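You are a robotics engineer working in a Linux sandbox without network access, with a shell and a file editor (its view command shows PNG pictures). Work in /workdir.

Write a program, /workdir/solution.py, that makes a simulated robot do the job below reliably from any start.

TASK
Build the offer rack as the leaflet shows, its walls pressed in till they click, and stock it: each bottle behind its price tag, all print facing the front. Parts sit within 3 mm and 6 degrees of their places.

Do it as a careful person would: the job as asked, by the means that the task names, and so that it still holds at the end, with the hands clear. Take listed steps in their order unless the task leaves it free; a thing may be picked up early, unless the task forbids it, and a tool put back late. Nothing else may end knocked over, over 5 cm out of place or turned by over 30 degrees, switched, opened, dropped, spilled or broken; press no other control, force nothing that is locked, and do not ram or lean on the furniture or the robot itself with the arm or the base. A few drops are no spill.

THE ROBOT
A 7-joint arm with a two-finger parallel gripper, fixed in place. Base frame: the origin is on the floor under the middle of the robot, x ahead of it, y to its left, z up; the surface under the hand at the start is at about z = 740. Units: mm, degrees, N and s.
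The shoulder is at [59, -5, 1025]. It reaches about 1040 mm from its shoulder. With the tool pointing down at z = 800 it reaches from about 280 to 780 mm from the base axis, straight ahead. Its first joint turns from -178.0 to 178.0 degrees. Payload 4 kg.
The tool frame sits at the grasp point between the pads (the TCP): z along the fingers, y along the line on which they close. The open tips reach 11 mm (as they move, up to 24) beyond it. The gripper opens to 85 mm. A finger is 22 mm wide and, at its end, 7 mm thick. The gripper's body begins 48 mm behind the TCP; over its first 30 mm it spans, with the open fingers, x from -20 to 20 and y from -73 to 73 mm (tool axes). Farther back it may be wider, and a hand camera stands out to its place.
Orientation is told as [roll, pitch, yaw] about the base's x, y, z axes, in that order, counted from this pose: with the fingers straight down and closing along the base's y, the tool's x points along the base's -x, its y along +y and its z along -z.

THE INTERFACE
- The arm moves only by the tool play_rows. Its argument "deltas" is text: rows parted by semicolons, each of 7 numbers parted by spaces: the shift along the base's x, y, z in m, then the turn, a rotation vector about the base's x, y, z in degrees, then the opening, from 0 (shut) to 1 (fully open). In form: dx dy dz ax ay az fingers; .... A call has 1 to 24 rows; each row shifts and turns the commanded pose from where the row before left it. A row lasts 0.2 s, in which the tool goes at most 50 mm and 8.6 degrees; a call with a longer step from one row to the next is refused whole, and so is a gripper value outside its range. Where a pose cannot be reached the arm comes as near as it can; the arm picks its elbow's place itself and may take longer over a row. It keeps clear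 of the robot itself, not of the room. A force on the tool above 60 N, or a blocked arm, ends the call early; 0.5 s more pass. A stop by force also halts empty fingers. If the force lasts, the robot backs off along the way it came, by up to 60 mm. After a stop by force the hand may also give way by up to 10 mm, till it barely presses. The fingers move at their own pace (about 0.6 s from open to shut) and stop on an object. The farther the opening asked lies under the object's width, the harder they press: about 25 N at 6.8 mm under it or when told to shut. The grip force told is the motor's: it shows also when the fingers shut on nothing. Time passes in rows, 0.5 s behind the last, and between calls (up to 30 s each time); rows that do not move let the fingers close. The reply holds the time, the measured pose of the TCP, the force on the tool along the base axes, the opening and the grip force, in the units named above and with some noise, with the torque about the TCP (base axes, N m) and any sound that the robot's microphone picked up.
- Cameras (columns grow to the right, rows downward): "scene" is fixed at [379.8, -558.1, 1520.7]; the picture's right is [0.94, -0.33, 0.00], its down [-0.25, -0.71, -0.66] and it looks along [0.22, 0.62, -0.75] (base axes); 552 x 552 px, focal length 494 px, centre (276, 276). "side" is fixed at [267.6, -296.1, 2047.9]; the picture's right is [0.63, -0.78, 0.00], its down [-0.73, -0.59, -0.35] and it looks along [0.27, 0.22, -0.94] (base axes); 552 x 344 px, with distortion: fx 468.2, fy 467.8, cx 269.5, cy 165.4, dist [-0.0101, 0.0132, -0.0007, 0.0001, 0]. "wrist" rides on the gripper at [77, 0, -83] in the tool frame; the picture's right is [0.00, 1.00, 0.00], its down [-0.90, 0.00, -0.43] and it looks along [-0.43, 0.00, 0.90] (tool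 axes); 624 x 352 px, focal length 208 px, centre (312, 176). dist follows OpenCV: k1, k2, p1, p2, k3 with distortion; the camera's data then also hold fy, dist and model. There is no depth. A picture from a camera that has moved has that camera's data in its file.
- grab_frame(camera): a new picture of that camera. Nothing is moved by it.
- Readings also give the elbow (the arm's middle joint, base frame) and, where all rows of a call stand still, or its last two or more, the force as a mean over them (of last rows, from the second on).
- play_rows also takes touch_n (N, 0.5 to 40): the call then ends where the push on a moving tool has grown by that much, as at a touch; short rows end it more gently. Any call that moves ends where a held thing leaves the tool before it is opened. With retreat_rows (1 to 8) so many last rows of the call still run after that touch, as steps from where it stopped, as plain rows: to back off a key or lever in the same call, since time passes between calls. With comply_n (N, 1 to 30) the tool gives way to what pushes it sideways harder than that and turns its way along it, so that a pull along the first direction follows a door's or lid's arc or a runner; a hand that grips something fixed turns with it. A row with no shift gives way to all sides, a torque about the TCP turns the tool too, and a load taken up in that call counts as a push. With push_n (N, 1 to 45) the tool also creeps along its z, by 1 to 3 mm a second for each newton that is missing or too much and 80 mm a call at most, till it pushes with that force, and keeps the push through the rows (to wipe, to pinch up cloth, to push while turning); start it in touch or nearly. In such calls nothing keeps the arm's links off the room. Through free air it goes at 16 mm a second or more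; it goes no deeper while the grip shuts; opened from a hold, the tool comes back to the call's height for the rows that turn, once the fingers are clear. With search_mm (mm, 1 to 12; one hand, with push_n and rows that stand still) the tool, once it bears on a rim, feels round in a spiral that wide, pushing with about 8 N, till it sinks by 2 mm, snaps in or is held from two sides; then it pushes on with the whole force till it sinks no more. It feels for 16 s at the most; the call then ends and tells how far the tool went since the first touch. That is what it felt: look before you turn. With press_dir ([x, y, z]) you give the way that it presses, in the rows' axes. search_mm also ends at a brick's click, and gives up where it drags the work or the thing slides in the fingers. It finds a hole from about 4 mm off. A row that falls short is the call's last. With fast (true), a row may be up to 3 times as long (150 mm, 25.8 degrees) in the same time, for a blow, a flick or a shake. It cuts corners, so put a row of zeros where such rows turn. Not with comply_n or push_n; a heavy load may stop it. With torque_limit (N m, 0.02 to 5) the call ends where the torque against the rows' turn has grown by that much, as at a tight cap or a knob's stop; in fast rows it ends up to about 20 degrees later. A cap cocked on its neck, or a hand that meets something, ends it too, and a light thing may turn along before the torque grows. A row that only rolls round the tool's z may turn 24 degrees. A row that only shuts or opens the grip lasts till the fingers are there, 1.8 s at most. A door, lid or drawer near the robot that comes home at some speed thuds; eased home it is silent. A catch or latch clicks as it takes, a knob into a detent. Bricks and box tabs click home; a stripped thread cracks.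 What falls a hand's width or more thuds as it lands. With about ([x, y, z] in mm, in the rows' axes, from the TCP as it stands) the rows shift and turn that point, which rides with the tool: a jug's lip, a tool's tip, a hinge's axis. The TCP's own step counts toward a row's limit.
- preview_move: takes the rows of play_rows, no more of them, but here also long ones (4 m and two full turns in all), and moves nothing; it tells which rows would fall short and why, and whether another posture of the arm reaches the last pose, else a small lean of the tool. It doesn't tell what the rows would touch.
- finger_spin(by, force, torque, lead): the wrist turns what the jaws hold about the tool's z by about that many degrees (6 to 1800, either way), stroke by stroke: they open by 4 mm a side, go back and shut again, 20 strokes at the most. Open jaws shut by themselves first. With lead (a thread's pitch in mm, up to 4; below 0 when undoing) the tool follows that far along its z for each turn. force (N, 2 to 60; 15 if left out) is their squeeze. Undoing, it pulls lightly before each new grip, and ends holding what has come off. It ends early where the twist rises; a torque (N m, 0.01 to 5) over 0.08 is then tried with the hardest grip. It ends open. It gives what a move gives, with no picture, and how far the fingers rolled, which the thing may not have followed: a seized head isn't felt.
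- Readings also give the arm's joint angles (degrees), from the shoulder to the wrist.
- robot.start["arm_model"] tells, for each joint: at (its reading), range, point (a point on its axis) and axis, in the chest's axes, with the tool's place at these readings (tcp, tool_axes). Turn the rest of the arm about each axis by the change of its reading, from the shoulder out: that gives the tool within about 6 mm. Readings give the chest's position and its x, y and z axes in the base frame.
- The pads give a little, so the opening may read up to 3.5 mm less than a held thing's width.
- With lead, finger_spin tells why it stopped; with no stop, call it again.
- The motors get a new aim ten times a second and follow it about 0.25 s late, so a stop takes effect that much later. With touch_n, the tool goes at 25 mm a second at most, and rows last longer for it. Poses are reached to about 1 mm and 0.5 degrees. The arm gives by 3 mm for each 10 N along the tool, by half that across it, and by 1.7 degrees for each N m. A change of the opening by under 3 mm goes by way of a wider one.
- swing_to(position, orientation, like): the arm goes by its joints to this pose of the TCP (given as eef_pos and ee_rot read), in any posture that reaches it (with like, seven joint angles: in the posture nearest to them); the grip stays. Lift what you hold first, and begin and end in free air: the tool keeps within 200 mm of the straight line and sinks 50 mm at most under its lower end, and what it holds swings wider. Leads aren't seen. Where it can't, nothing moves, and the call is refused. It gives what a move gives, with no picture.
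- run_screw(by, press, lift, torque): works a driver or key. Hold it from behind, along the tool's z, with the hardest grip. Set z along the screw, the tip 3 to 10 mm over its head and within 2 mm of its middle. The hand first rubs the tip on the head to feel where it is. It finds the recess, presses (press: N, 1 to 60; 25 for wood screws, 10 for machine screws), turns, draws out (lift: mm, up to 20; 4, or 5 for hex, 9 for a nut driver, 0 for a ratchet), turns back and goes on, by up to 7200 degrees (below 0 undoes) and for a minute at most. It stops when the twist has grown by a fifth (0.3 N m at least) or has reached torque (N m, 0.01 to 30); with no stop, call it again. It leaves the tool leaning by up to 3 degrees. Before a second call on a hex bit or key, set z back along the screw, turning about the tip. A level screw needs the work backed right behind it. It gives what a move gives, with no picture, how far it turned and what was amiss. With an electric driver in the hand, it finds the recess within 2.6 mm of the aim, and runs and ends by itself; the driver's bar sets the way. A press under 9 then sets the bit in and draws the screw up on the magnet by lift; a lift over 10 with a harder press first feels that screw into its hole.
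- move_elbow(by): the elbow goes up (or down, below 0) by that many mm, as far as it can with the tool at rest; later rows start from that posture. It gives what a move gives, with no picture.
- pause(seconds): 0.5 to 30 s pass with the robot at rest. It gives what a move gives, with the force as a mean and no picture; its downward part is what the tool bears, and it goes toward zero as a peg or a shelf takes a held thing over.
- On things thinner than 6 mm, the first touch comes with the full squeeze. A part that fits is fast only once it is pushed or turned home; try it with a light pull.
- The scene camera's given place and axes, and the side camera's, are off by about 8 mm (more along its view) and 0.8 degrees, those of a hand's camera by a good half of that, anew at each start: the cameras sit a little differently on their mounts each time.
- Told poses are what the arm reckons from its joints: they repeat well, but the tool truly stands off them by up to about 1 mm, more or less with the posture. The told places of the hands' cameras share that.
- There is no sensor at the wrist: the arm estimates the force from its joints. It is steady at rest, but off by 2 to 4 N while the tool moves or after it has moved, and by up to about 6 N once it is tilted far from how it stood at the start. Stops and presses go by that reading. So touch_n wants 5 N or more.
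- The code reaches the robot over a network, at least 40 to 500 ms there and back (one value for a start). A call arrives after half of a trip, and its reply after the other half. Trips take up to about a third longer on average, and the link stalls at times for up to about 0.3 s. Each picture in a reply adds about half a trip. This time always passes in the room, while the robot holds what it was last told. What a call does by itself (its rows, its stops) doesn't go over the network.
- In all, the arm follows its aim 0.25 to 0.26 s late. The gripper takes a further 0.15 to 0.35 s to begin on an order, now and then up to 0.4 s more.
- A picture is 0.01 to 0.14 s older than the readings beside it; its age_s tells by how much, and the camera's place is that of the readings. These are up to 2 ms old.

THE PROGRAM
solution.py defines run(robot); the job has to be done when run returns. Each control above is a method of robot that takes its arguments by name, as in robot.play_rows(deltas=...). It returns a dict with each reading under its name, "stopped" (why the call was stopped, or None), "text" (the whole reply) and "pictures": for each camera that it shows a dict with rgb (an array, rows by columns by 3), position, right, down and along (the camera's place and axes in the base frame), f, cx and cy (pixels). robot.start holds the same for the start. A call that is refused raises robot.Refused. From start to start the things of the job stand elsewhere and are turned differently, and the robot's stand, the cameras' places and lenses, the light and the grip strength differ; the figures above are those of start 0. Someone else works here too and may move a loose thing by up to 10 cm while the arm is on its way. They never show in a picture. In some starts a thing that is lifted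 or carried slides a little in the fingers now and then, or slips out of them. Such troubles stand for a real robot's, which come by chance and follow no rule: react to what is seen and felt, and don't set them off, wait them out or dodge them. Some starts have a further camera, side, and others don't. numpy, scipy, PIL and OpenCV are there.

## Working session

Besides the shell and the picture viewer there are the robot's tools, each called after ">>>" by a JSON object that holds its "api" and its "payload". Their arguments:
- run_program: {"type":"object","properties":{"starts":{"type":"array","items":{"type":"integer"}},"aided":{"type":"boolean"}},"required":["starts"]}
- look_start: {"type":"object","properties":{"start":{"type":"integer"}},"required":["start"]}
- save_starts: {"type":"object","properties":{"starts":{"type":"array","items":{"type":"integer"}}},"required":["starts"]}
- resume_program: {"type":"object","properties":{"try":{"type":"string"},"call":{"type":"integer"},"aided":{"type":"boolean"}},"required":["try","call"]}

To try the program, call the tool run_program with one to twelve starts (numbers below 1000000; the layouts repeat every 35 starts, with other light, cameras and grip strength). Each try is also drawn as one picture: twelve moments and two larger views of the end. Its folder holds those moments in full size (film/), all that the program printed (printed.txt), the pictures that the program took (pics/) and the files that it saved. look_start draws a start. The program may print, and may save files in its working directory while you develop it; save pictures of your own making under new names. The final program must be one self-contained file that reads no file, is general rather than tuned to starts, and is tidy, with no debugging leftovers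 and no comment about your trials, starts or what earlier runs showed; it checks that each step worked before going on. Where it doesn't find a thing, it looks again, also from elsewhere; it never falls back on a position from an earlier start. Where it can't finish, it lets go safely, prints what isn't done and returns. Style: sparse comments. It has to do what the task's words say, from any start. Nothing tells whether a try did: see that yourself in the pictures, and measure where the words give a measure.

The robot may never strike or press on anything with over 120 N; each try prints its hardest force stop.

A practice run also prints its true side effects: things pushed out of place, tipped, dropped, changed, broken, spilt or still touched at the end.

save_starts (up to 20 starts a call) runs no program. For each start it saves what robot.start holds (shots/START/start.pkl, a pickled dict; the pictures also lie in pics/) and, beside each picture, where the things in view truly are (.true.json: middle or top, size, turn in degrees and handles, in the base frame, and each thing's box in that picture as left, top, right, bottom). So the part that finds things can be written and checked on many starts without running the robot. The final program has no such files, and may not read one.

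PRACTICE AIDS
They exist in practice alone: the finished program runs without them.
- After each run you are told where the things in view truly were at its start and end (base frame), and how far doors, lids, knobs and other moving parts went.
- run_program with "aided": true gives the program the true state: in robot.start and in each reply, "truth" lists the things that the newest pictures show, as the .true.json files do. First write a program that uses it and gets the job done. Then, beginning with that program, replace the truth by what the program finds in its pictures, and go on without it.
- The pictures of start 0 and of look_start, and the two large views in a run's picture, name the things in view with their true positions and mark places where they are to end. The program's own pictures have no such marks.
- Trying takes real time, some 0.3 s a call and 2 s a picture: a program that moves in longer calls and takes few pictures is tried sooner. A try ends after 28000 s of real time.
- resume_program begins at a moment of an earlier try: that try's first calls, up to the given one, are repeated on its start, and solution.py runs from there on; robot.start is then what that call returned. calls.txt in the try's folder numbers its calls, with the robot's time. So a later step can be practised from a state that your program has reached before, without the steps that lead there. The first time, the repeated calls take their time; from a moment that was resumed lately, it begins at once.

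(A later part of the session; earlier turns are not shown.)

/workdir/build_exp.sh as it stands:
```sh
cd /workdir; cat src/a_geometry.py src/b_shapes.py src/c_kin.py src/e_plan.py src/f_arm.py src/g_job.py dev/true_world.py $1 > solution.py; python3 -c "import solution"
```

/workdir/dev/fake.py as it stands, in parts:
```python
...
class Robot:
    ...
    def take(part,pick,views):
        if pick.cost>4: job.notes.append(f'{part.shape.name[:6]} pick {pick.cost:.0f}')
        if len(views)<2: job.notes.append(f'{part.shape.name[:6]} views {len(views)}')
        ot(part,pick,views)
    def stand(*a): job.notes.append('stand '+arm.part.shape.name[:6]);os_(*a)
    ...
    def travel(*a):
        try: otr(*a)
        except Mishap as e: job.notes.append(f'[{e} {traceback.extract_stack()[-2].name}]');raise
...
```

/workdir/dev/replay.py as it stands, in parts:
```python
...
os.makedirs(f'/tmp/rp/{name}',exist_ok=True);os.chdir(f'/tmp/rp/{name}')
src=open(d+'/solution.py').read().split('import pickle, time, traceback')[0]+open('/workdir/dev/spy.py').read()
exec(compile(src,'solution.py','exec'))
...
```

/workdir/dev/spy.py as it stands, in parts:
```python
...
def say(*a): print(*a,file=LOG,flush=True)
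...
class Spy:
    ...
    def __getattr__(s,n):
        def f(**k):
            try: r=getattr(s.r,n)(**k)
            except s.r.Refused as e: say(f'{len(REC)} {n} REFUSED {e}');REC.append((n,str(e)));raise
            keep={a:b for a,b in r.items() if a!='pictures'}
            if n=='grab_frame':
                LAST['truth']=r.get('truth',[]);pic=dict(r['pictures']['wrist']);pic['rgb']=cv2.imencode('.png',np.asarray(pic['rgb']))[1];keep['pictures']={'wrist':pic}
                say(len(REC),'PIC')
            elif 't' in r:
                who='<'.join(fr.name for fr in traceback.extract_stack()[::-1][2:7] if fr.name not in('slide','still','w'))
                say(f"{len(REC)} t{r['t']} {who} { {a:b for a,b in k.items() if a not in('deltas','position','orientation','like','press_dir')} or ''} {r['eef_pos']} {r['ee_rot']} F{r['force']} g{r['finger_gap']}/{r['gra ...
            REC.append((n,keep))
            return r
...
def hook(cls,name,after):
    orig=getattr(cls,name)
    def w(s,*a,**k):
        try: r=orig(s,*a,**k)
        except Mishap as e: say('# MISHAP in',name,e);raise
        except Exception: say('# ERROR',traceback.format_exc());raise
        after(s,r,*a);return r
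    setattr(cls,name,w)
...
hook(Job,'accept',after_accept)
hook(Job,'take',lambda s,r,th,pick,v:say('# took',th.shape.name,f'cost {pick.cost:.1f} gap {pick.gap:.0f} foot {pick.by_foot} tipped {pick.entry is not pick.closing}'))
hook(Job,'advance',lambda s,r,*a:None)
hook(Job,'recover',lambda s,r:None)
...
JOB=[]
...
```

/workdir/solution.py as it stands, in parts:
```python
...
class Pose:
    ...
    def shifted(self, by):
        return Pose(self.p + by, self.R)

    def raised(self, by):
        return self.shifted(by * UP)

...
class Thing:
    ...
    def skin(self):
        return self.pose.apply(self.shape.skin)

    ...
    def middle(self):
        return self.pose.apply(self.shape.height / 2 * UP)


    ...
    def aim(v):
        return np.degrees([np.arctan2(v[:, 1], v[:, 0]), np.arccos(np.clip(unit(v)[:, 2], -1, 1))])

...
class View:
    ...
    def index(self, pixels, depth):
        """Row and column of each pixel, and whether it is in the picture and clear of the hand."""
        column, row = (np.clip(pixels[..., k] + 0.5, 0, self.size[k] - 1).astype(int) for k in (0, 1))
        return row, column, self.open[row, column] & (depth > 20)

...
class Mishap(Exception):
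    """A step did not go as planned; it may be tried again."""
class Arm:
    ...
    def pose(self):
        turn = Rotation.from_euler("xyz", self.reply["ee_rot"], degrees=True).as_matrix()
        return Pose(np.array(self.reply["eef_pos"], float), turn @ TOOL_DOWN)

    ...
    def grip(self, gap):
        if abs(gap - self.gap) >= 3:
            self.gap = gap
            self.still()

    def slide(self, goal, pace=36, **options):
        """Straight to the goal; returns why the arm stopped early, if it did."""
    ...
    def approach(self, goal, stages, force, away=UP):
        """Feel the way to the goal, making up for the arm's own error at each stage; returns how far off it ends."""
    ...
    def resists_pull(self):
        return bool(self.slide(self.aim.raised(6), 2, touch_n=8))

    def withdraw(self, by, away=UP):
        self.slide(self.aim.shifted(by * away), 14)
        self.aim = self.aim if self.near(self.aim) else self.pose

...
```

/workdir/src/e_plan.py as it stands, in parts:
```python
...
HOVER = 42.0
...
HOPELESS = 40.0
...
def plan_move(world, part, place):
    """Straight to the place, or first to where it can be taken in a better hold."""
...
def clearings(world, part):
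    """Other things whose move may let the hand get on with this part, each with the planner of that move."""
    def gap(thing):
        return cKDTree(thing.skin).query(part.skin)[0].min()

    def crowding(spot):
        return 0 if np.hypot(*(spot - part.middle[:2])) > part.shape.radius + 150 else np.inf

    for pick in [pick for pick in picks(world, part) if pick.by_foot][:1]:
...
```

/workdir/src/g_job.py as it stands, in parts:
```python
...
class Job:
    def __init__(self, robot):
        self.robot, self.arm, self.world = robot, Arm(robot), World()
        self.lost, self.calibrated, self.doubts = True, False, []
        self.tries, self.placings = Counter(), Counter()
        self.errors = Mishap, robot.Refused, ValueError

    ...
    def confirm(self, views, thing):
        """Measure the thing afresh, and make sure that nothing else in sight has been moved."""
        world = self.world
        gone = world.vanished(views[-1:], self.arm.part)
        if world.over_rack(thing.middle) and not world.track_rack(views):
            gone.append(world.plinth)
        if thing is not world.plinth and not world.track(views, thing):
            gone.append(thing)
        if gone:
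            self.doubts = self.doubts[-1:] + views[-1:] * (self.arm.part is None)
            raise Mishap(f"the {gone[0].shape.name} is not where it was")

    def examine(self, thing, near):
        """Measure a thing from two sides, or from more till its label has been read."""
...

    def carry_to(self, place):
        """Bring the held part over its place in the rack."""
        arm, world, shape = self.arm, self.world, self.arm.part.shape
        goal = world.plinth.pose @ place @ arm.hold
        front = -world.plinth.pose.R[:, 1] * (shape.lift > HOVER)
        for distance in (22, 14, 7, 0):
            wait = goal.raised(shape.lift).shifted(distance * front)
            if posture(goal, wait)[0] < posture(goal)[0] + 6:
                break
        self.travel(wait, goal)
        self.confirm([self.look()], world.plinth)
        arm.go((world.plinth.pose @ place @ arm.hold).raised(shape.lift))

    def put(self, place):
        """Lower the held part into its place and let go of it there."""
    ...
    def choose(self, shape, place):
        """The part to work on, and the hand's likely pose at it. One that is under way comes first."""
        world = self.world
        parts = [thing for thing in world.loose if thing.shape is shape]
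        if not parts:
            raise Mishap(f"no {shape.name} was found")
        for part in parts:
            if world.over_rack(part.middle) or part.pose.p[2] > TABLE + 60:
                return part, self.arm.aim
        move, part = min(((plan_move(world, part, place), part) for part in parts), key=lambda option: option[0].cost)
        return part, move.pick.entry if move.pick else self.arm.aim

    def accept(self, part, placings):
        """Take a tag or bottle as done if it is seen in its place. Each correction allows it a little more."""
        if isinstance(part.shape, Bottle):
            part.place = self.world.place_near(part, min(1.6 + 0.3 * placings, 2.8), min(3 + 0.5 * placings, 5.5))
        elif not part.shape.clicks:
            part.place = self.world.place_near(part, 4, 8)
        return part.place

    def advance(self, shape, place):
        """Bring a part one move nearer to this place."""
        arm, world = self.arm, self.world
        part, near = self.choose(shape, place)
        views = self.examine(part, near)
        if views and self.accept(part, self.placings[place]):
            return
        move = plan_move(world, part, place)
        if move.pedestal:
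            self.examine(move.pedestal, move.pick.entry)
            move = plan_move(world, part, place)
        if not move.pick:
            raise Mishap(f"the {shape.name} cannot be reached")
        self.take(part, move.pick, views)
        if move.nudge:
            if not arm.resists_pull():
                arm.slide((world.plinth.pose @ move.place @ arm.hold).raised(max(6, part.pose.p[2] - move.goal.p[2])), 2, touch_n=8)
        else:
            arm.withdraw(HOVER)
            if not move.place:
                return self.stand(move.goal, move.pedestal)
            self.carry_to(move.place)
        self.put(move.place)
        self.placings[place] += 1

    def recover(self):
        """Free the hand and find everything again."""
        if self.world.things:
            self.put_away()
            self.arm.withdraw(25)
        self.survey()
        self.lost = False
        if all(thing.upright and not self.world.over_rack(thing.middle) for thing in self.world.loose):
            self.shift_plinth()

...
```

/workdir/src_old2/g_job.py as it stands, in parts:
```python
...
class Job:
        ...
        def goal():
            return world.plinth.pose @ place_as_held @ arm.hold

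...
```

```bash
cd /workdir; python3 - <<'E'
def sub(f,a,b,n=1):
    s=open(f).read(); assert s.count(a)>=1,(f,a); open(f,'w').write(s.replace(a,b) if n==0 else s.replace(a,b,n))
sub('src/e_plan.py','''    def gap(thing):
        return cKDTree(thing.skin).query(part.skin)[0].min()

    def crowding(spot):
        return 0 if np.hypot(*(spot - part.middle[:2])) > part.shape.radius + 150 else np.inf
''','''    outline = cKDTree(part.skin[:, :2])

    def gap(thing):
        return outline.query(thing.skin[:, :2])[0].min()

    def crowding(spot):
        return 0 if outline.query(spot)[0] > 175 else np.inf
''')
s=open('src/g_job.py').read()
a=s.index('    def advance(');b=s.index('    def recover(')
s=s[:a]+'''    def perform(self, part, move, views):
        arm, world = self.arm, self.world
        if not move.pick:
            raise Mishap(f"the {part.shape.name} cannot be reached")
        if move.stroke is not None:
            return self.drag(part, move)
        self.take(part, move.pick, views)
        if not move.nudge:
            arm.withdraw(HOVER)
            if not move.place:
                return self.stand(move.goal, move.pedestal)
            self.carry_to(move.place)
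        elif not arm.resists_pull():
            arm.slide((world.plinth.pose @ move.place @ arm.hold).raised(max(6, part.pose.p[2] - move.goal.p[2])), 2, touch_n=8)
        self.put(move.place)

    def advance(self, shape, place):
        """Bring a part one move nearer to this place, or else clear the way for it."""
        world = self.world
        part, near = self.choose(shape, place)
        views = self.examine(part, near)
        if views and self.accept(part, self.placings[place]):
            return
        move = plan_move(world, part, place)
        if move.pedestal:
            self.examine(move.pedestal, move.pick.entry)
            move = plan_move(world, part, place)
        for thing, plan in clearings(world, part) if move.cost >= HOPELESS else ():
            if (clearing := plan()).cost < HOPELESS:
                views = self.examine(thing, clearing.pick.entry)
                return self.perform(thing, plan(), views)
        self.perform(part, move, views)
        self.placings[place] += bool(move.place)

'''+s[b:]
s=s.replace('''    def carry_to(''','''    def drag(self, part, move):
        """Press on a lying part with the shut fingers and pull it along."""
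        arm, touch = self.arm, move.pick.entry
        arm.grip(0)
        self.travel(touch.raised(HOVER), touch)
        arm.approach(touch, (10, -25), 5)
        arm.slide(arm.aim.shifted(move.stroke), 7, push_n=8, press_dir=[0, 0, -1])
        arm.aim, part.pose = arm.pose, move.goal
        arm.withdraw(HOVER)

    def carry_to(''')
s=s.replace('''        if gone:
            self.doubts = self.doubts[-1:] + views[-1:] * (self.arm.part is None)
            raise Mishap(f"the {gone[0].shape.name} is not where it was")
''','''        for lost in gone:
            # An alarm that two surveys have not borne out is not heeded again.
            if sum(shape is lost.shape and np.linalg.norm(point - lost.middle) < 10 for shape, point in self.alarms) < 2:
                self.alarms.append((lost.shape, lost.middle))
                self.doubts = self.doubts[-1:] + views[-1:] * (self.arm.part is None)
                raise Mishap(f"the {lost.shape.name} is not where it was")
''')
s=s.replace("self.lost, self.calibrated, self.doubts = True, False, []","self.lost, self.calibrated, self.doubts, self.alarms = True, False, [], []")
s=s.replace("self.errors = Mishap, robot.Refused, ValueError","self.errors = Mishap, robot.Refused, ValueError, IndexError")
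s=s.replace("key=lambda option: option[0].cost)\n        return part, move.pick.entry if move.pick else self.arm.aim","key=lambda option: option[0].cost)\n        return part, move.pick.entry if move.pick else self.arm.aim")
open('src/g_job.py','w').write(s)
s=open('dev/spy.py').read()
s=s.replace("hook(Job,'advance',","hook(Job,'drag',lambda s,r,th,m:say('# dragged',th.shape.name,m.stroke.round().tolist(),f'cost {m.cost:.0f} lean {m.pick.entry.lean:.0f}'))\nhook(Job,'advance',")
s=s.replace("f'cost {pick.cost:.1f} gap","f'lean {pick.hold.lean:.0f} cost {pick.cost:.1f} gap")
open('dev/spy.py','w').write(s)
E
cat > dev/stress.py <<'E'


# Practice only: lets held parts fall on purpose, to exercise the recovery.
DROP={'left':4,'at':None};RNG=np.random.default_rng()
def arm_drop(s,r,th,pick,v):
    DROP['at']=None
    if DROP['left'] and RNG.random()<(0.45 if isinstance(th.shape,Bottle) else 0.15 if pick.by_foot else 0.3): DROP['at']=int(RNG.choice([0,0,1,2,2]))
hook(Job,'take',arm_drop)
plain=Spy.__getattr__
def dropping(s,n):
    f=plain(s,n)
    def g(**k):
        arm=JOB[0].arm if JOB else None
        if n in('play_rows','swing_to') and arm and arm.part and DROP['at'] is not None and 'touch_n' not in k and 'push_n' not in k:
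            DROP['at']-=1
            if DROP['at']<0:
                DROP['at']=None;DROP['left']-=1
                if n=='swing_to':
                    d=(np.array(k['position'])-arm.pose.p)*(1,1,0)*RNG.uniform(.2,.9);m=int(np.linalg.norm(d)/22)+1
                    rows=[[*(d/m/1000),0,0,0,0] for _ in range(min(m,18))]
                else: rows=[[float(v) for v in r.split()] for r in k['deltas'].split(';')]
                j=len(rows)-2 if n=='swing_to' else int(RNG.integers(len(rows)));j=max(j,0)
                rows+=[[0]*7 for _ in range(max(0,j+6-len(rows)))]
                for r in rows[j:j+3]: r[6]=(arm.width+4)/85
                say('# DROP',arm.part.shape.name,n,'row',j,'of',len(rows),'hold lean',round(arm.hold.lean),'from',arm.part.pose.p.round().tolist())
                reply=plain(s,'play_rows')(deltas=';'.join(' '.join(f'{v:.6f}' for v in r) for r in rows[:24]))
                reply['stopped']=reply['stopped'] or 'dropped'
                return reply
        return f(**k)
    return g
Spy.__getattr__=dropping
E
sed -i "s/traceback.extract_stack()\[::-1\]\[2:7\] if fr.name not in('slide','still','w')/traceback.extract_stack()[::-1][1:8] if fr.name not in('slide','still','w','g','rows','jump')/" dev/spy.py
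cat > build.sh <<'E'
#!/bin/bash
# usage: build.sh [dev|stress]
cd /workdir
cat src/{a_geometry,b_shapes,c_kin,d1_view,d2_fit,d3_world,e_plan,f_arm,g_job}.py > solution.py
[ -n "$1" ] && cat dev/spy.py >> solution.py
[ "$1" = stress ] && cat dev/stress.py >> solution.py
python3 -c "compile(open('solution.py').read(),'solution.py','exec')" && wc -l solution.py
E
./build.sh stress; cd dev; OMP_NUM_THREADS=1 python3 fake.py $(seq 0 17) > /tmp/o0 2>&1 & OMP_NUM_THREADS=1 python3 fake.py $(seq 18 34) > /tmp/o1 2>&1; wait; cat /tmp/o0 /tmp/o1 | grep -v 'The rack is built' | cut -c1-220
```

```text
2284 solution.py
0 seated 11 t 777 pics 78 bad 0 cpu 21 []
1 seated 11 t 797 pics 78 bad 0 cpu 19 ['header pick 7']
2 seated 11 t 748 pics 78 bad 0 cpu 28 ['header pick 5', 'lutein pick 5']
3 seated 11 t 712 pics 78 bad 0 cpu 24 []
4 seated 11 t 769 pics 78 bad 0 cpu 24 []
5 seated 11 t 763 pics 78 bad 0 cpu 21 []
6 seated 11 t 799 pics 81 bad 0 cpu 27 ['front  pick 5', 'stand lutein']
7 seated 11 t 766 pics 78 bad 0 cpu 34 []
8 seated 11 t 742 pics 78 bad 0 cpu 24 []
9 seated 11 t 724 pics 78 bad 0 cpu 23 []
10 seated 11 t 842 pics 78 bad 0 cpu 24 []
11 seated 11 t 721 pics 78 bad 0 cpu 20 []
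12 seated 11 t 793 pics 78 bad 0 cpu 22 ['lutein pick 6']
13 seated 11 t 756 pics 78 bad 0 cpu 21 []
14 seated 11 t 736 pics 78 bad 0 cpu 23 ['iron p pick 6']
15 seated 11 t 819 pics 81 bad 0 cpu 28 ['header pick 9', 'lutein pick 4', 'stand lutein']
16 seated 11 t 774 pics 78 bad 0 cpu 12 []
17 seated 11 t 750 pics 78 bad 0 cpu 19 ['lutein pick 10']
18 seated 11 t 824 pics 81 bad 0 cpu 25 ['stand lutein']
19 seated 11 t 803 pics 80 bad 0 cpu 32 []
20 seated 11 t 787 pics 78 bad 0 cpu 16 []
21 seated 11 t 757 pics 78 bad 0 cpu 34 ['divide pick 4']
22 seated 11 t 711 pics 78 bad 0 cpu 21 []
23 seated 11 t 807 pics 78 bad 0 cpu 23 []
24 seated 11 t 807 pics 78 bad 0 cpu 27 ['header pick 5', 'front  pick 5', 'iron p pick 5']
25 seated 11 t 710 pics 78 bad 0 cpu 21 []
26 seated 11 t 747 pics 78 bad 0 cpu 15 []
27 seated 11 t 803 pics 78 bad 0 cpu 27 []
28 seated 11 t 894 pics 86 bad 0 cpu 49 ['header pick 5', 'stand iron b', 'stand lutein']
29 seated 11 t 783 pics 78 bad 0 cpu 24 []
30 seated 11 t 718 pics 78 bad 0 cpu 23 []
31 seated 11 t 741 pics 78 bad 0 cpu 23 []
32 seated 11 t 830 pics 81 bad 0 cpu 26 ['stand lutein']
33 seated 11 t 731 pics 78 bad 0 cpu 21 []
34 seated 11 t 814 pics 78 bad 0 cpu 20 []
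```

>>> {"api": "run_program", "payload": {"starts": [107,108,109,110,111,112,113,114], "aided": true}}

```text
start 107: the program ran to its end; ended at 1461 s after 575 calls; force stops 0; side effects: none; picture: runs/015_start107/film.png
truly, at the start (base frame, mm): rack plinth middle [537.0, 331.0, 751.0], turned 78.0 degrees; brown price tag middle [382.0, 154.0, 758.0], turned -86.0 degrees; small iron bottle middle [519.0, 184.0, 782.0], turned -10.0 degrees; small iron bottle middle [634.0, 57.0, 782.0], turned -96.0 degrees; purple price tag middle [455.0, 169.0, 758.0], turned -61.0 degrees; small lutein bottle middle [505.0, 89.0, 782.0], turned 47.0 degrees; small lutein bottle middle [627.0, 177.0, 782.0], turned -88.0 degrees; grey divider middle [481.0, 509.0, 768.0], turned -80.0 degrees; grey divider middle [508.0, 553.0, 768.0], turned -97.0 degrees; grey divider middle [477.0, 604.0, 768.0], turned -83.0 degrees; blue front fence middle [467.0, 661.0, 762.0], turned 15.0 degrees; red header board middle [660.0, 543.0, 834.0], turned -63.0 degrees; short post middle [534.0, -140.0, 784.0], turned -90.0 degrees; brass bearing middle [444.0, -140.0, 745.0], turned 90.0 degrees; long post middle [619.0, -140.0, 809.0], turned -90.0 degrees; orange turntable middle [479.0, -275.0, 759.0], turned -90.0 degrees
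truly, at the end (base frame, mm): rack plinth middle [537.0, 331.0, 751.0], turned 78.0 degrees; brown price tag middle [382.0, 154.0, 758.0], turned -86.0 degrees; small iron bottle middle [504.0, 206.0, 782.0], turned -35.0 degrees; small iron bottle middle [634.0, 58.0, 782.0], turned -96.0 degrees; purple price tag middle [455.0, 169.0, 758.0], turned -61.0 degrees; small lutein bottle middle [505.0, 89.0, 782.0], turned 47.0 degrees; small lutein bottle middle [732.0, 120.0, 765.0], turned 104.0 degrees; grey divider middle [481.0, 509.0, 768.0], turned -80.0 degrees; grey divider middle [508.0, 553.0, 768.0], turned -97.0 degrees; grey divider middle [477.0, 604.0, 768.0], turned -83.0 degrees; blue front fence middle [467.0, 661.0, 762.0], turned 15.0 degrees; red header board middle [575.0, -9.0, 834.0], turned -117.0 degrees; short post middle [534.0, -140.0, 784.0], turned -90.0 degrees; brass bearing middle [444.0, -140.0, 745.0], turned 90.0 degrees; long post middle [619.0, -140.0, 809.0], turned -90.0 degrees
the header board did not go into its place
something is in the way of the header board
something is in the way of the header board
a pose is out of reach
the header board did not go into its place
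the header board slipped out of the fingers
the header board has shifted
the header board is not where it was
the header board has shifted
the header board has shifted
the header board has shifted
the fingers met something above the header board
the header board slipped out of the fingers
the header board has shifted
the plinth is not where it was
Not in place: header board, front fence, divider, divider, divider, iron price tag, lutein price tag, iron bottle, iron bottle, lutein bottle, lutein bottle
offs 254.8/-164 235.7/-139 106.0/-113 105.3/-113 279.0/-31 273.8/-31 walls 367.3 real 1685 cpu 273 pics 192

start 108: the program ran to its end; ended at 1713 s after 739 calls; force stops 0; side effects: none; picture: runs/015_start108/film.png
truly, at the start (base frame, mm): rack plinth middle [567.0, 252.0, 751.0], turned 6.0 degrees; brown price tag middle [436.0, -60.0, 758.0], turned -92.0 degrees; small iron bottle middle [509.0, 106.0, 782.0], turned -43.0 degrees; small iron bottle middle [750.0, 2.0, 782.0], turned -107.0 degrees; purple price tag middle [412.0, 179.0, 758.0], turned -69.0 degrees; small lutein bottle middle [638.0, -64.0, 782.0], turned -150.0 degrees; small lutein bottle middle [544.0, 18.0, 782.0], turned -71.0 degrees; grey divider middle [526.0, 385.0, 768.0], turned -72.0 degrees; grey divider middle [516.0, 449.0, 768.0], turned -107.0 degrees; grey divider middle [509.0, 540.0, 768.0], turned -57.0 degrees; blue front fence middle [634.0, 492.0, 762.0], turned -53.0 degrees; red header board middle [734.0, 361.0, 834.0], turned -87.0 degrees; short post middle [534.0, -240.0, 784.0], turned -90.0 degrees; long post middle [619.0, -240.0, 809.0], turned -90.0 degrees; brass bearing middle [444.0, -240.0, 745.0], turned 90.0 degrees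; round offer sign middle [714.0, -240.0, 762.0], turned -90.0 degrees
truly, at the end (base frame, mm): rack plinth middle [568.0, 253.0, 751.0], turned 7.0 degrees; brown price tag middle [546.0, 180.0, 770.0], turned 6.0 degrees; small iron bottle middle [540.0, 232.0, 805.0], turned 6.0 degrees; small iron bottle middle [535.0, 285.0, 805.0], turned 8.0 degrees; purple price tag middle [605.0, 187.0, 770.0], turned 7.0 degrees; small lutein bottle middle [592.0, 292.0, 805.0], turned 8.0 degrees; small lutein bottle middle [599.0, 238.0, 805.0], turned 8.0 degrees; grey divider middle [625.0, 267.0, 780.0], turned -174.0 degrees; grey divider middle [567.0, 260.0, 780.0], turned 7.0 degrees; grey divider middle [508.0, 253.0, 780.0], turned 6.0 degrees; blue front fence middle [573.0, 205.0, 774.0], turned 7.0 degrees; red header board middle [560.0, 315.0, 846.0], turned 6.0 degrees
the header board slipped out of the fingers
the header board has shifted
the divider slipped out of the fingers
the divider slipped out of the fingers
the divider slipped out of the fingers
the divider did not go into its place
the divider slipped out of the fingers
The rack is built and stocked.
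offs 1.4/-1 1.2/0 1.5/1 2.3/-1 1.7/1 1.1/1 walls 1.1 real 1809 cpu 111 pics 166

start 109: the program ran to its end; ended at 1544 s after 724 calls; force stops 0; side effects: none; picture: runs/015_start109/film.png
truly, at the start (base frame, mm): rack plinth middle [577.0, 318.0, 751.0], turned 110.0 degrees; brown price tag middle [419.0, 17.0, 758.0], turned -85.0 degrees; small iron bottle middle [461.0, 163.0, 782.0], turned -95.0 degrees; small iron bottle middle [688.0, 159.0, 782.0], turned -113.0 degrees; purple price tag middle [395.0, 234.0, 758.0], turned -140.0 degrees; small lutein bottle middle [475.0, 87.0, 782.0], turned 16.0 degrees; small lutein bottle middle [583.0, 107.0, 782.0], turned -129.0 degrees; grey divider middle [397.0, 451.0, 768.0], turned -111.0 degrees; grey divider middle [399.0, 557.0, 768.0], turned -87.0 degrees; grey divider middle [436.0, 626.0, 768.0], turned -67.0 degrees; blue front fence middle [576.0, 466.0, 762.0], turned -16.0 degrees; red header board middle [540.0, 591.0, 834.0], turned -67.0 degrees
truly, at the end (base frame, mm): rack plinth middle [576.0, 317.0, 751.0], turned 110.0 degrees; brown price tag middle [651.0, 312.0, 770.0], turned 110.0 degrees; small iron bottle middle [605.0, 297.0, 805.0], turned 108.0 degrees; small iron bottle middle [553.0, 279.0, 805.0], turned 110.0 degrees; purple price tag middle [632.0, 368.0, 770.0], turned 109.0 degrees; small lutein bottle middle [533.0, 333.0, 805.0], turned 110.0 degrees; small lutein bottle middle [584.0, 351.0, 805.0], turned 109.0 degrees; grey divider middle [569.0, 315.0, 780.0], turned -70.0 degrees; grey divider middle [589.0, 259.0, 780.0], turned 110.0 degrees; grey divider middle [550.0, 370.0, 780.0], turned 110.0 degrees; blue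 front fence middle [622.0, 333.0, 774.0], turned -70.0 degrees; red header board middle [517.0, 296.0, 846.0], turned 110.0 degrees; short post middle [484.0, -140.0, 784.0], turned -90.0 degrees; long post middle [569.0, -140.0, 809.0], turned -90.0 degrees; brass bearing middle [394.0, -140.0, 745.0], turned 90.0 degrees
the header board did not go into its place
the divider slipped out of the fingers
the divider slipped out of the fingers
the divider slipped out of the fingers
the iron price tag slipped out of the fingers
the iron price tag has shifted
The rack is built and stocked.
offs 1.0/0 1.1/-1 1.7/0 1.3/-2 0.7/0 0.7/-1 walls 1.2 real 1686 cpu 105 pics 160

start 110: the program ran to its end; ended at 1033 s after 480 calls; force stops 0; side effects: none; picture: runs/015_start110/film.png
truly, at the start (base frame, mm): rack plinth middle [486.0, 134.0, 751.0], turned 102.0 degrees; brown price tag middle [309.0, -153.0, 758.0], turned -178.0 degrees; small iron bottle middle [419.0, -28.0, 782.0], turned -44.0 degrees; small iron bottle middle [560.0, -161.0, 782.0], turned -140.0 degrees; purple price tag middle [336.0, -14.0, 758.0], turned -59.0 degrees; small lutein bottle middle [460.0, -134.0, 782.0], turned -97.0 degrees; small lutein bottle middle [612.0, -40.0, 782.0], turned -57.0 degrees; grey divider middle [454.0, 266.0, 768.0], turned -105.0 degrees; grey divider middle [419.0, 348.0, 768.0], turned -78.0 degrees; grey divider middle [371.0, 405.0, 768.0], turned -75.0 degrees; blue front fence middle [320.0, 242.0, 762.0], turned 115.0 degrees; red header board middle [593.0, 347.0, 834.0], turned -125.0 degrees
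truly, at the end (base frame, mm): rack plinth middle [485.0, 134.0, 751.0], turned 102.0 degrees; brown price tag middle [559.0, 120.0, 770.0], turned 103.0 degrees; small iron bottle middle [458.0, 97.0, 805.0], turned 104.0 degrees; small iron bottle middle [510.0, 108.0, 805.0], turned 101.0 degrees; purple price tag middle [546.0, 178.0, 770.0], turned 102.0 degrees; small lutein bottle middle [498.0, 166.0, 805.0], turned 103.0 degrees; small lutein bottle middle [446.0, 155.0, 805.0], turned 104.0 degrees; grey divider middle [478.0, 132.0, 780.0], turned -78.0 degrees; grey divider middle [491.0, 75.0, 780.0], turned -78.0 degrees; grey divider middle [465.0, 190.0, 780.0], turned -78.0 degrees; blue front fence middle [532.0, 144.0, 774.0], turned 102.0 degrees; red header board middle [424.0, 120.0, 846.0], turned 102.0 degrees; leaflet middle [810.0, 216.0, 873.0], turned -91.0 degrees
the divider slipped out of the fingers
the lutein price tag slipped out of the fingers
The rack is built and stocked.
offs 0.5/1 0.9/0 1.3/2 1.3/-1 1.2/2 1.0/1 walls 1.4 real 1116 cpu 67 pics 104

start 111: the program ran to its end; ended at 1700 s after 755 calls; force stops 0; side effects: offer iron was dropped, not set down; picture: runs/015_start111/film.png
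truly, at the start (base frame, mm): rack plinth middle [635.0, 285.0, 751.0], turned -129.0 degrees; brown price tag middle [464.0, 141.0, 758.0], turned -88.0 degrees; small iron bottle middle [584.0, 114.0, 782.0], turned -146.0 degrees; small iron bottle middle [731.0, -1.0, 782.0], turned -127.0 degrees; purple price tag middle [496.0, 59.0, 758.0], turned -119.0 degrees; small lutein bottle middle [597.0, -32.0, 782.0], turned -5.0 degrees; small lutein bottle middle [662.0, 124.0, 782.0], turned -91.0 degrees; grey divider middle [525.0, 436.0, 768.0], turned -84.0 degrees; grey divider middle [495.0, 494.0, 768.0], turned -61.0 degrees; grey divider middle [549.0, 546.0, 768.0], turned -90.0 degrees; blue front fence middle [598.0, 614.0, 762.0], turned 159.0 degrees; red header board middle [664.0, 478.0, 834.0], turned -60.0 degrees; short post middle [584.0, -190.0, 784.0], turned -90.0 degrees; brass bearing middle [494.0, -190.0, 745.0], turned 90.0 degrees; orange turntable middle [529.0, -325.0, 759.0], turned -90.0 degrees; long post middle [669.0, -190.0, 809.0], turned -90.0 degrees
truly, at the end (base frame, mm): rack plinth middle [635.0, 285.0, 751.0], turned -129.0 degrees; brown price tag middle [601.0, 351.0, 770.0], turned -129.0 degrees; small iron bottle middle [681.0, 284.0, 805.0], turned -139.0 degrees; small iron bottle middle [640.0, 321.0, 805.0], turned -126.0 degrees; purple price tag middle [563.0, 306.0, 770.0], turned -129.0 degrees; small lutein bottle middle [644.0, 240.0, 805.0], turned -128.0 degrees; small lutein bottle middle [602.0, 275.0, 805.0], turned -128.0 degrees; grey divider middle [641.0, 280.0, 780.0], turned 51.0 degrees; grey divider middle [678.0, 326.0, 780.0], turned -129.0 degrees; grey divider middle [604.0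, 234.0, 780.0], turned -129.0 degrees; blue front fence middle [598.0, 315.0, 774.0], turned -129.0 degrees; red header board middle [684.0, 245.0, 846.0], turned -129.0 degrees
the divider did not go into its place
something is in the way of the divider
something is in the way of the divider
something is in the way of the divider
the iron bottle slipped out of the fingers
solution.py:1836: UserWarning: Gimbal lock detected. Setting third angle to zero since it is not possible to uniquely determine all angles.
  self.swing(path[k - 1], path[k], into[0] if k == len(path) - 1 else None)
the iron bottle slipped out of the fingers
the iron bottle slipped out of the fingers
the iron bottle cannot be reached
The rack is built and stocked.
offs 1.3/0 0.5/0 2.4/-10 1.8/3 1.0/1 1.1/1 walls 0.5 real 1802 cpu 107 pics 159

start 112: the program ran to its end; ended at 1713 s after 758 calls; force stops 0; side effects: rack tag iron on the floor; picture: runs/015_start112/film.png
truly, at the start (base frame, mm): rack plinth middle [629.0, 279.0, 751.0], turned 144.0 degrees; brown price tag middle [396.0, 4.0, 758.0], turned -102.0 degrees; small iron bottle middle [529.0, 110.0, 782.0], turned -90.0 degrees; small iron bottle middle [624.0, -19.0, 782.0], turned 101.0 degrees; purple price tag middle [472.0, 66.0, 758.0], turned -74.0 degrees; small lutein bottle middle [497.0, -15.0, 782.0], turned -24.0 degrees; small lutein bottle middle [679.0, 105.0, 782.0], turned -62.0 degrees; grey divider middle [438.0, 340.0, 768.0], turned -110.0 degrees; grey divider middle [563.0, 462.0, 768.0], turned -111.0 degrees; grey divider middle [444.0, 547.0, 768.0], turned -113.0 degrees; blue front fence middle [679.0, 626.0, 762.0], turned -9.0 degrees; red header board middle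 [659.0, 526.0, 834.0], turned -82.0 degrees; short post middle [534.0, -190.0, 784.0], turned -90.0 degrees; long post middle [619.0, -190.0, 809.0], turned -90.0 degrees; brass bearing middle [444.0, -190.0, 745.0], turned 90.0 degrees; round offer sign middle [714.0, -190.0, 762.0], turned -90.0 degrees
truly, at the end (base frame, mm): rack plinth middle [629.0, 276.0, 751.0], turned 141.0 degrees; brown price tag middle [68.0, 559.0, 18.0], turned -59.0 degrees; small iron bottle middle [529.0, 110.0, 782.0], turned -90.0 degrees; small iron bottle middle [624.0, -19.0, 782.0], turned 101.0 degrees; purple price tag middle [472.0, 66.0, 758.0], turned -74.0 degrees; small lutein bottle middle [497.0, -15.0, 782.0], turned -24.0 degrees; small lutein bottle middle [679.0, 105.0, 782.0], turned -62.0 degrees; grey divider middle [578.0, 307.0, 780.0], turned 141.0 degrees; grey divider middle [670.0, 233.0, 780.0], turned -39.0 degrees; grey divider middle [624.0, 270.0, 780.0], turned -39.0 degrees; blue front fence middle [659.0, 313.0, 774.0], turned 141.0 degrees; red header board middle [590.0, 226.0, 846.0], turned 141.0 degrees; short post middle [534.0, -190.0, 784.0], turned -90.0 degrees; brass bearing middle [444.0, -190.0, 745.0], turned 90.0 degrees
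the front fence slipped out of the fingers
the front fence has shifted
the divider did not go into its place
the divider slipped out of the fingers
the iron price tag slipped out of the fingers
no iron price tag was found
the iron price tag is not where it was
the iron price tag is not where it was
the iron price tag cannot be reached
the iron price tag cannot be reached
the iron price tag cannot be reached
the iron price tag is not where it was
the iron price tag cannot be reached
the iron price tag cannot be reached
the iron price tag cannot be reached
the iron price tag cannot be reached
the iron price tag cannot be reached
Not in place: iron price tag, lutein price tag, iron bottle, iron bottle, lutein bottle, lutein bottle
offs 1010.3/160 333.8/145 159.1/129 212.6/129 189.6/157 214.7/157 walls 1.2 real 1838 cpu 202 pics 205

start 113: the program ran to its end; ended at 1384 s after 638 calls; force stops 0; side effects: none; picture: runs/015_start113/film.png
truly, at the start (base frame, mm): rack plinth middle [431.0, 316.0, 751.0], turned 16.0 degrees; brown price tag middle [333.0, 59.0, 758.0], turned -81.0 degrees; small iron bottle middle [435.0, 153.0, 782.0], turned -67.0 degrees; small iron bottle middle [646.0, 143.0, 782.0], turned -140.0 degrees; purple price tag middle [343.0, 149.0, 758.0], turned 174.0 degrees; small lutein bottle middle [523.0, 54.0, 782.0], turned -125.0 degrees; small lutein bottle middle [553.0, 136.0, 782.0], turned -78.0 degrees; grey divider middle [494.0, 492.0, 768.0], turned -84.0 degrees; grey divider middle [366.0, 497.0, 768.0], turned -72.0 degrees; grey divider middle [342.0, 612.0, 768.0], turned -89.0 degrees; blue front fence middle [386.0, 680.0, 762.0], turned -11.0 degrees; red header board middle [503.0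, 615.0, 834.0], turned -96.0 degrees; leaflet middle [730.0, 412.0, 873.0], turned -94.0 degrees
truly, at the end (base frame, mm): rack plinth middle [431.0, 316.0, 751.0], turned 16.0 degrees; brown price tag middle [421.0, 242.0, 770.0], turned 16.0 degrees; small iron bottle middle [408.0, 291.0, 805.0], turned 16.0 degrees; small iron bottle middle [394.0, 342.0, 805.0], turned 16.0 degrees; purple price tag middle [478.0, 258.0, 770.0], turned 16.0 degrees; small lutein bottle middle [450.0, 359.0, 805.0], turned 18.0 degrees; small lutein bottle middle [464.0, 306.0, 805.0], turned 16.0 degrees; grey divider middle [486.0, 340.0, 780.0], turned -164.0 degrees; grey divider middle [429.0, 324.0, 780.0], turned -164.0 degrees; grey divider middle [372.0, 307.0, 780.0], turned 16.0 degrees; blue front fence middle [444.0, 270.0, 774.0], turned -164.0 degrees; red header board middle [414.0, 377.0, 846.0], turned 16.0 degrees; short post middle [434.0, -140.0, 784.0], turned -90.0 degrees; long post middle [519.0, -140.0, 809.0], turned -90.0 degrees; brass bearing middle [344.0, -140.0, 745.0], turned 90.0 degrees; round offer sign middle [614.0, -140.0, 762.0], turned -90.0 degrees
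the front fence slipped out of the fingers
the arm fell short of its pose
the divider slipped out of the fingers
the iron price tag slipped out of the fingers
the iron bottle slipped out of the fingers
The rack is built and stocked.
offs 1.0/0 0.6/0 1.4/0 1.9/0 1.8/2 1.1/0 walls 0.8 real 1557 cpu 110 pics 138

start 114: the program ran to its end; ended at 1175 s after 381 calls; force stops 0; side effects: none; picture: runs/015_start114/film.png
truly, at the start (base frame, mm): rack plinth middle [590.0, 250.0, 751.0], turned -2.0 degrees; brown price tag middle [510.0, -81.0, 758.0], turned -123.0 degrees; small iron bottle middle [454.0, 165.0, 782.0], turned -87.0 degrees; small iron bottle middle [618.0, -20.0, 782.0], turned -147.0 degrees; purple price tag middle [365.0, 201.0, 758.0], turned 93.0 degrees; small lutein bottle middle [491.0, 40.0, 782.0], turned 81.0 degrees; small lutein bottle middle [658.0, 70.0, 782.0], turned 125.0 degrees; grey divider middle [414.0, 394.0, 768.0], turned -103.0 degrees; grey divider middle [435.0, 454.0, 768.0], turned -96.0 degrees; grey divider middle [433.0, 501.0, 768.0], turned -81.0 degrees; blue front fence middle [618.0, 513.0, 762.0], turned 90.0 degrees; red header board middle [726.0, 367.0, 834.0], turned -76.0 degrees; short post middle [484.0, -240.0, 784.0], turned -90.0 degrees; long post middle [569.0, -240.0, 809.0], turned -90.0 degrees; brass bearing middle [394.0, -240.0, 745.0], turned 90.0 degrees
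truly, at the end (base frame, mm): rack plinth middle [590.0, 250.0, 751.0], turned -2.0 degrees; brown price tag middle [510.0, -81.0, 758.0], turned -123.0 degrees; small iron bottle middle [454.0, 165.0, 782.0], turned -87.0 degrees; small iron bottle middle [618.0, -20.0, 782.0], turned -147.0 degrees; purple price tag middle [365.0, 201.0, 758.0], turned 93.0 degrees; small lutein bottle middle [491.0, 40.0, 782.0], turned 81.0 degrees; small lutein bottle middle [658.0, 70.0, 782.0], turned 125.0 degrees; grey divider middle [414.0, 394.0, 768.0], turned -103.0 degrees; grey divider middle [435.0, 454.0, 768.0], turned -96.0 degrees; grey divider middle [433.0, 501.0, 768.0], turned -81.0 degrees; blue front fence middle [618.0, 513.0, 762.0], turned 90.0 degrees; red header board middle [454.0, 165.0, 919.0], turned 2.0 degrees
the header board slipped out of the fingers
the header board slipped out of the fingers
no header board was found
no header board was found
no header board was found
no header board was found
no header board was found
no header board was found
no header board was found
no header board was found
no header board was found
no header board was found
Not in place: header board, front fence, divider, divider, divider, iron price tag, lutein price tag, iron bottle, iron bottle, lutein bottle, lutein bottle
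offs 267.5/-121 253.2/95 163.2/-85 127.0/-85 217.9/127 165.8/127 walls 312.6 real 1422 cpu 345 pics 160
```

```bash
cd /workdir; cat > dev/lg.sh <<'E'
#!/bin/bash
# the program's notes of a run, without the lists of the surveys
grep -n '^#' /workdir/runs/$1/log.txt | grep -v -E '#   |# confirm|MISHAP in (confirm|examine|take)|label unread' | sed 's/# MISHAP in [a-z]* /!! /; s/ foot False//; s/ tipped False//' | cut -c1-${2:-150}
E
chmod +x dev/lg.sh; dev/lg.sh 015_start107; echo; dev/lg.sh 015_start114 | head -20
```

```text
13:# found 6 missing ['front fence'] 
43:# found 12 missing [] 
66:# found 16 missing [] 
86:# examined 2 header board at [661, 542, 834] e[0.9, -1.3, 0.0] yaw 0.6 tilt 0/0
97:# took header board lean 0 cost 4.9 gap 38 tipped True
98:# DROP header board play_rows row 0 of 6 hold lean 0 from [660.0, 541.0, 740.0]
111:!! the header board did not go into its place
140:# found 6 missing ['front fence'] 
171:# found 12 missing [] 
191:# examined 2 header board at [464, -15, 834] e[-0.5, -2.0, 0.0] yaw -0.9 tilt 0/0
202:# took header board lean 8 cost 0.0 gap 22
217:!! the header board did not go into its place
240:# found 6 missing ['front fence'] 
267:# found 12 missing [] 
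287:# examined 2 header board at [565, -13, 834] e[0.4, -1.7, 0.0] yaw 0.3 tilt 0/0
298:# took header board lean 0 cost 0.0 gap 22
301:# DROP header board swing_to row 6 of 12 hold lean 0 from [564.0, -13.0, 896.0]
303:!! the header board slipped out of the fingers
318:# found 6 missing [] 
338:# examined 2 header board at [619, 247, 745] e[1.8, 0.9, -15.9] yaw 0.6 tilt 91/92 askew
344:# examined 2 lutein bottle at [505, 88, 782] e[-0.1, -1.2, 0.5] yaw 0.4 tilt 0/0
352:!! the header board has shifted
368:# found 6 missing ['front fence'] 
397:# found 12 missing [] 
417:# examined 2 header board at [616, 248, 749] e[-1.3, 1.5, -12.2] yaw 0.6 tilt 92/92 askew
424:# examined 2 lutein bottle at [504, 88, 782] e[-0.9, -1.4, 0.5] yaw -0.8 tilt 0/0
433:!! the header board is not where it was
449:# found 7 missing ['front fence'] 
475:# found 13 missing [] 
495:# examined 2 header board at [616, 247, 746] e[-0.7, 1.4, -15.4] yaw -0.8 tilt 95/92 askew
501:# examined 2 lutein bottle at [505, 88, 782] e[-0.3, -1.1, 0.5] yaw -0.4 tilt 0/0
509:!! the header board has shifted
525:# found 7 missing [] 
545:# examined 2 header board at [616, 247, 751] e[-1.1, 1.1, -10.2] yaw 0.5 tilt 92/92 askew
552:# examined 2 lutein bottle at [504, 88, 782] e[-0.7, -1.3, 0.5] yaw -0.7 tilt 0/0
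561:!! the header board has shifted
577:# found 7 missing [] 
597:# examined 2 header board at [618, 247, 745] e[1.4, 0.8, -16.3] yaw 0.3 tilt 93/92 askew
606:# examined 2 lutein bottle at [504, 88, 782] e[-0.8, -1.2, 0.5] yaw -2.2 tilt 0/0
615:!! the header board has shifted
631:# found 7 missing ['front fence'] 
658:# found 13 missing [] 
678:# examined 2 header board at [618, 247, 745] e[1.4, 0.6, -16.2] yaw 0.1 tilt 93/92 askew
684:# examined 2 lutein bottle at [505, 88, 782] e[0.1, -1.3, 0.5] yaw -0.1 tilt 0/0
696:!! the fingers met something above the header board
711:# found 6 missing ['front fence'] 
738:# found 12 missing [] 
758:# examined 2 header board at [619, 248, 743] e[2.4, 1.7, -18.3] yaw 0.5 tilt 92/92 askew
764:# examined 2 lutein bottle at [505, 88, 782] e[0.1, -1.5, 0.5] yaw 0.7 tilt 0/0
775:# took header board lean 90 cost 1.9 gap 24 foot True
776:# DROP header board play_rows row 1 of 7 hold lean 90 from [585.0, 155.0, 747.0]
778:!! the header board slipped out of the fingers
795:# found 6 missing [] 
815:# examined 2 header board at [616, 246, 747] e[0.5, 1.2, -14.9] yaw 0.0 tilt 91/90 askew
824:# examined 2 lutein bottle at [505, 87, 782] e[-0.1, -2.2, 0.5] yaw 1.4 tilt 0/0
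832:!! the header board has shifted
848:# found 6 missing ['front fence'] 
875:# found 12 missing [] 
895:# examined 2 header board at [617, 246, 748] e[0.5, 0.9, -14.5] yaw -0.2 tilt 92/90 askew
905:# examined 3 lutein bottle at [505, 87, 782] e[-0.2, -2.1, 0.5] yaw 0.6 tilt 0/0
915:# took header board lean 90 cost 2.1 gap 24 foot True
936:# examined 2 header board at [505, 87, 919] e[0.2, 0.2, 0.0] yaw -1.0 tilt 0/0
948:# took header board lean 40 cost 0.1 gap 22
961:!! the plinth is not where it was
986:# found 6 missing [] 

13:# found 6 missing [] 
36:# found 10 missing [] 
56:# examined 2 header board at [726, 366, 834] e[0.3, -0.5, -0.0] yaw 0.3 tilt 0/0
67:# took header board lean 0 cost 3.6 gap 32 tipped True
70:# DROP header board swing_to row 2 of 8 hold lean 0 from [725.0, 366.0, 899.0]
72:!! the header board slipped out of the fingers
87:# found 6 missing [] 
107:# examined 2 header board at [749, 466, 747] e[-0.6, -0.8, -0.0] yaw 0.5 tilt 93/93
116:# examined 2 iron bottle at [454, 165, 782] e[0.1, 0.0, 0.5] yaw -1.1 tilt 0/0
128:# took header board lean 90 cost 2.6 gap 24 foot True
150:# examined 2 header board at [456, 166, 919] e[-0.5, -0.5, 0.0] yaw 0.5 tilt 0/0
161:# took header board lean 0 cost 0.0 gap 22
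162:# DROP header board play_rows row 1 of 7 hold lean 0 from [456.0, 167.0, 825.0]
164:!! the header board slipped out of the fingers
181:# found 6 missing ['header board'] 
209:# found 12 missing ['header board', 'lutein bottle'] 
222:!! no header board was found
238:# found 6 missing ['header board'] 
266:# found 12 missing ['header board', 'lutein bottle'] 
279:!! no header board was found
```

```bash
cd /workdir; sed -n '86,140p;202,217p' runs/015_start107/log.txt | sed 's/ q\[[^]]*\]//' | cut -c1-260 | grep -v 'PIC\|views_from'
```

```text
# examined 2 header board at [661, 542, 834] e[0.9, -1.3, 0.0] yaw 0.6 tilt 0/0
39 t117.7 grip<take  [721.7, 443.4, 988.2] [12.2, 18.4, -106.2] F[0.7, -0.2, -0.1] g38.3/0.0  
40 t119.5 go<travel<travel<take  [659.7, 540.9, 951.8] [26.2, 0.0, -62.3] F[1.6, -1.6, -0.1] g38.3/0.1  
# confirm 3 header board at [660, 541, 834] e[0.4, -1.5, -0.0] yaw 0.2 tilt 0/0
42 t120.8 go<take  [659.4, 540.9, 951.7] [26.1, 0.1, -62.8] F[1.9, -0.6, -0.4] g38.3/0.1  
43 t122.8 approach<take {'touch_n': 9} [659.3, 541.0, 924.0] [26.1, 0.2, -62.9] F[0.6, 0.9, -1.0] g38.3/0.0  
44 t124.3 approach<take {'touch_n': 9} [659.2, 541.1, 909.0] [26.1, 0.1, -62.8] F[0.5, 0.0, 0.4] g38.3/0.0  
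45 t127.5 take<perform  [593.4, 506.9, 897.4] [26.2, 0.1, -62.8] F[1.1, 0.2, -0.7] g38.3/0.0  
46 t128.8 grip<take  [593.3, 507.0, 897.6] [26.2, 0.2, -62.8] F[0.8, 0.6, -0.5] g9.2/0.0  
47 t130.1 grip<take  [593.4, 506.9, 897.3] [26.1, 0.1, -62.8] F[0.9, 0.7, -0.6] g2.6/37.6  
# took header board lean 0 cost 4.9 gap 38 foot False tipped True
# DROP header board play_rows row 0 of 6 hold lean 0 from [660.0, 541.0, 740.0]
48 t131.9 withdraw<perform<advance  [593.1, 507.1, 939.4] [25.7, -0.1, -62.8] F[1.3, -0.4, -1.9] g2.6/37.9  
49 t133.7 go<travel<travel<carry_to  [593.3, 506.7, 1053.1] [26.0, 0.1, -62.8] F[-0.3, 0.3, -0.7] g2.6/37.5  
50 swing_to REFUSED it found no way there; nothing moved
51 t139.9 swing<swing<travel<travel<carry_to  [542.0, 422.0, 1040.4] [-3.5, 12.5, -172.7] F[1.7, 1.1, 0.3] g2.6/37.6  
52 t146.0 swing<swing<travel<travel<carry_to  [475.2, 343.2, 1039.8] [-0.1, 0.2, 77.9] F[1.9, 0.2, -0.7] g2.6/38.2  
53 t147.2 go<travel<travel<carry_to  [475.2, 343.4, 964.1] [-0.1, 0.2, 78.0] F[2.6, 0.8, 0.3] g2.6/37.6  
# confirm 1 plinth at [537, 330, 751] e[0.4, -1.4, 0.0] yaw -0.2 tilt 0/0
55 t148.4 go<carry_to<perform<advance  [475.1, 343.1, 963.9] [-0.1, 0.2, 78.0] F[2.4, 0.9, 0.1] g2.6/37.8  
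56 t150.1 approach<insert<put<perform {'touch_n': 7} [475.8, 344.5, 952.0] [-0.2, 0.2, 78.0] F[1.8, 3.4, 5.1] g2.6/37.5 snap 
57 t151.3 approach<insert<put<perform {'touch_n': 7} [475.8, 344.5, 952.0] [-0.1, 0.2, 78.0] F[1.5, 2.0, -0.5] g2.6/38.1  stopped in row 3: touch; the commanded pose now lies on the row's line, as far along as the tool got
58 t152.8 put<perform<advance  [475.2, 342.5, 977.6] [0.4, 0.1, 77.5] F[1.2, -0.2, 0.5] g2.6/37.8 pop 
# MISHAP in advance the header board did not go into its place
59 t154.2 go<travel<travel<stand  [475.1, 342.2, 1053.3] [0.1, -0.1, 77.6] F[2.6, 0.7, -1.5] g2.6/37.6  
60 t157.2 swing<travel<travel<stand<put_away  [560.4, -14.2, 1065.9] [0.0, 0.1, 79.9] F[2.1, 1.8, -2.1] g2.6/37.9  
61 t158.6 go<travel<travel<stand  [560.8, -14.1, 951.4] [0.0, 0.0, 80.1] F[2.1, 0.0, 0.3] g2.6/37.9  
62 t160.6 approach<stand<put_away<recover {'touch_n': 5} [560.7, -13.3, 940.1] [0.0, 0.1, 80.1] F[1.0, -0.6, 0.6] g2.6/37.7  stopped in row 6: touch; the commanded pose now lies on the row's line, as far along as the tool got
63 t161.6 withdraw<stand<put_away<recover  [559.6, -14.1, 960.3] [0.0, 0.0, 80.1] F[1.0, -0.4, -0.4] g2.6/37.8  
64 t163.9 go<travel<travel<stand  [521.8, -12.6, 1036.0] [0.0, 0.0, 80.2] F[1.3, 1.1, 0.2] g2.6/37.9  
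65 t165.4 go<travel<travel<stand  [520.9, -12.9, 1150.4] [0.0, 0.0, 80.1] F[2.6, 2.0, -0.9] g2.6/38.0  
66 t174.2 swing<travel<travel<stand<put_away  [463.9, -14.0, 1141.8] [0.0, 0.1, -120.1] F[0.3, 0.6, -0.3] g2.6/37.6  
67 t176.2 go<travel<travel<stand  [463.9, -14.1, 951.2] [0.1, 0.2, -120.0] F[0.0, -0.5, -0.8] g2.6/38.0  
68 t178.0 approach<stand<put_away<recover {'touch_n': 5} [464.0, -13.8, 939.8] [0.0, 0.1, -120.0] F[-0.1, 0.8, -0.6] g2.6/37.9  stopped in row 6: touch; the commanded pose now lies on the row's line, as far along as the tool got
69 t179.1 withdraw<stand<put_away<recover  [463.9, -14.0, 960.3] [0.0, 0.1, -120.0] F[-0.4, 0.3, -1.4] g2.6/37.6  
70 t181.2 approach<put_away<recover {'touch_n': 5} [463.8, -14.6, 939.9] [0.0, 0.1, -120.0] F[-0.7, 0.0, 0.1] g2.6/37.9  stopped in row 7: touch; the commanded pose now lies on the row's line, as far along as the tool got
71 t182.4 grip<let_go<put_away<recover  [463.8, -14.6, 939.9] [0.0, 0.1, -120.0] F[-0.5, -0.5, -0.2] g15.8/0.0  
72 t183.9 withdraw<let_go<put_away<recover  [463.7, -14.0, 982.4] [0.0, 0.1, -120.0] F[0.5, 1.6, 0.5] g15.8/0.1  
73 t184.9 withdraw<recover<complete  [463.7, -14.0, 1006.4] [0.0, 0.1, -120.1] F[1.8, 0.1, -0.6] g15.8/0.1  
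# found 6 missing ['front fence'] 
# took header board lean 8 cost 0.0 gap 22 foot False tipped False
116 t279.9 withdraw<perform<advance  [464.7, -12.7, 952.9] [0.0, -7.9, -120.3] F[1.6, 0.4, -1.0] g2.6/37.9  
117 t281.4 go<travel<travel<carry_to  [464.5, -13.2, 1066.3] [0.0, -8.0, -120.3] F[0.5, -0.5, -2.1] g2.6/37.9  
118 t291.9 swing<travel<travel<carry_to<perform  [474.8, 340.0, 1040.0] [0.1, -7.8, 78.1] F[0.3, -0.3, -1.2] g2.6/37.9  
119 t293.2 go<travel<travel<carry_to  [474.6, 339.7, 964.9] [0.1, -7.9, 78.1] F[0.9, 0.3, -0.4] g2.6/38.0  
# confirm 1 plinth at [537, 329, 751] e[-0.2, -1.8, 0.0] yaw 0.1 tilt 0/0
121 t294.4 go<carry_to<perform<advance  [474.5, 339.5, 964.7] [0.1, -7.8, 78.1] F[1.1, 0.6, -0.7] g2.6/37.7  
122 t296.1 approach<insert<put<perform {'touch_n': 7} [474.6, 339.5, 948.6] [0.1, -7.8, 78.1] F[1.2, 0.3, -1.4] g2.6/37.7  
123 t297.5 approach<insert<put<perform {'touch_n': 7} [473.9, 340.3, 936.6] [0.1, -7.7, 78.1] F[1.2, -0.7, 2.2] g2.6/37.8  
124 t298.8 approach<insert<put<perform {'touch_n': 7} [473.8, 340.2, 936.3] [0.0, -7.6, 78.0] F[1.1, 0.4, 1.3] g2.6/37.5  stopped in row 3: touch; the commanded pose now lies on the row's line, as far along as the tool got
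125 t316.1 press<insert<put<perform {'push_n': 14, 'search_mm': 4} [471.8, 339.1, 934.1] [-0.7, -7.9, 79.0] F[2.0, -0.2, 8.1] g2.6/37.2  
126 t317.7 press<insert<put<perform {'push_n': 2} [470.7, 338.4, 934.6] [-0.8, -8.1, 79.1] F[1.9, -0.1, 1.2] g2.6/38.1  
127 t319.2 resists_pull<insert<put<perform {'touch_n': 8} [469.3, 338.2, 939.9] [0.3, -8.1, 79.4] F[-1.2, 0.1, -0.6] g2.6/38.1  
128 t320.8 put<perform<advance  [472.5, 339.4, 978.7] [0.8, -7.9, 78.3] F[0.2, -0.4, -0.7] g2.6/37.5  
# MISHAP in advance the header board did not go into its place
```

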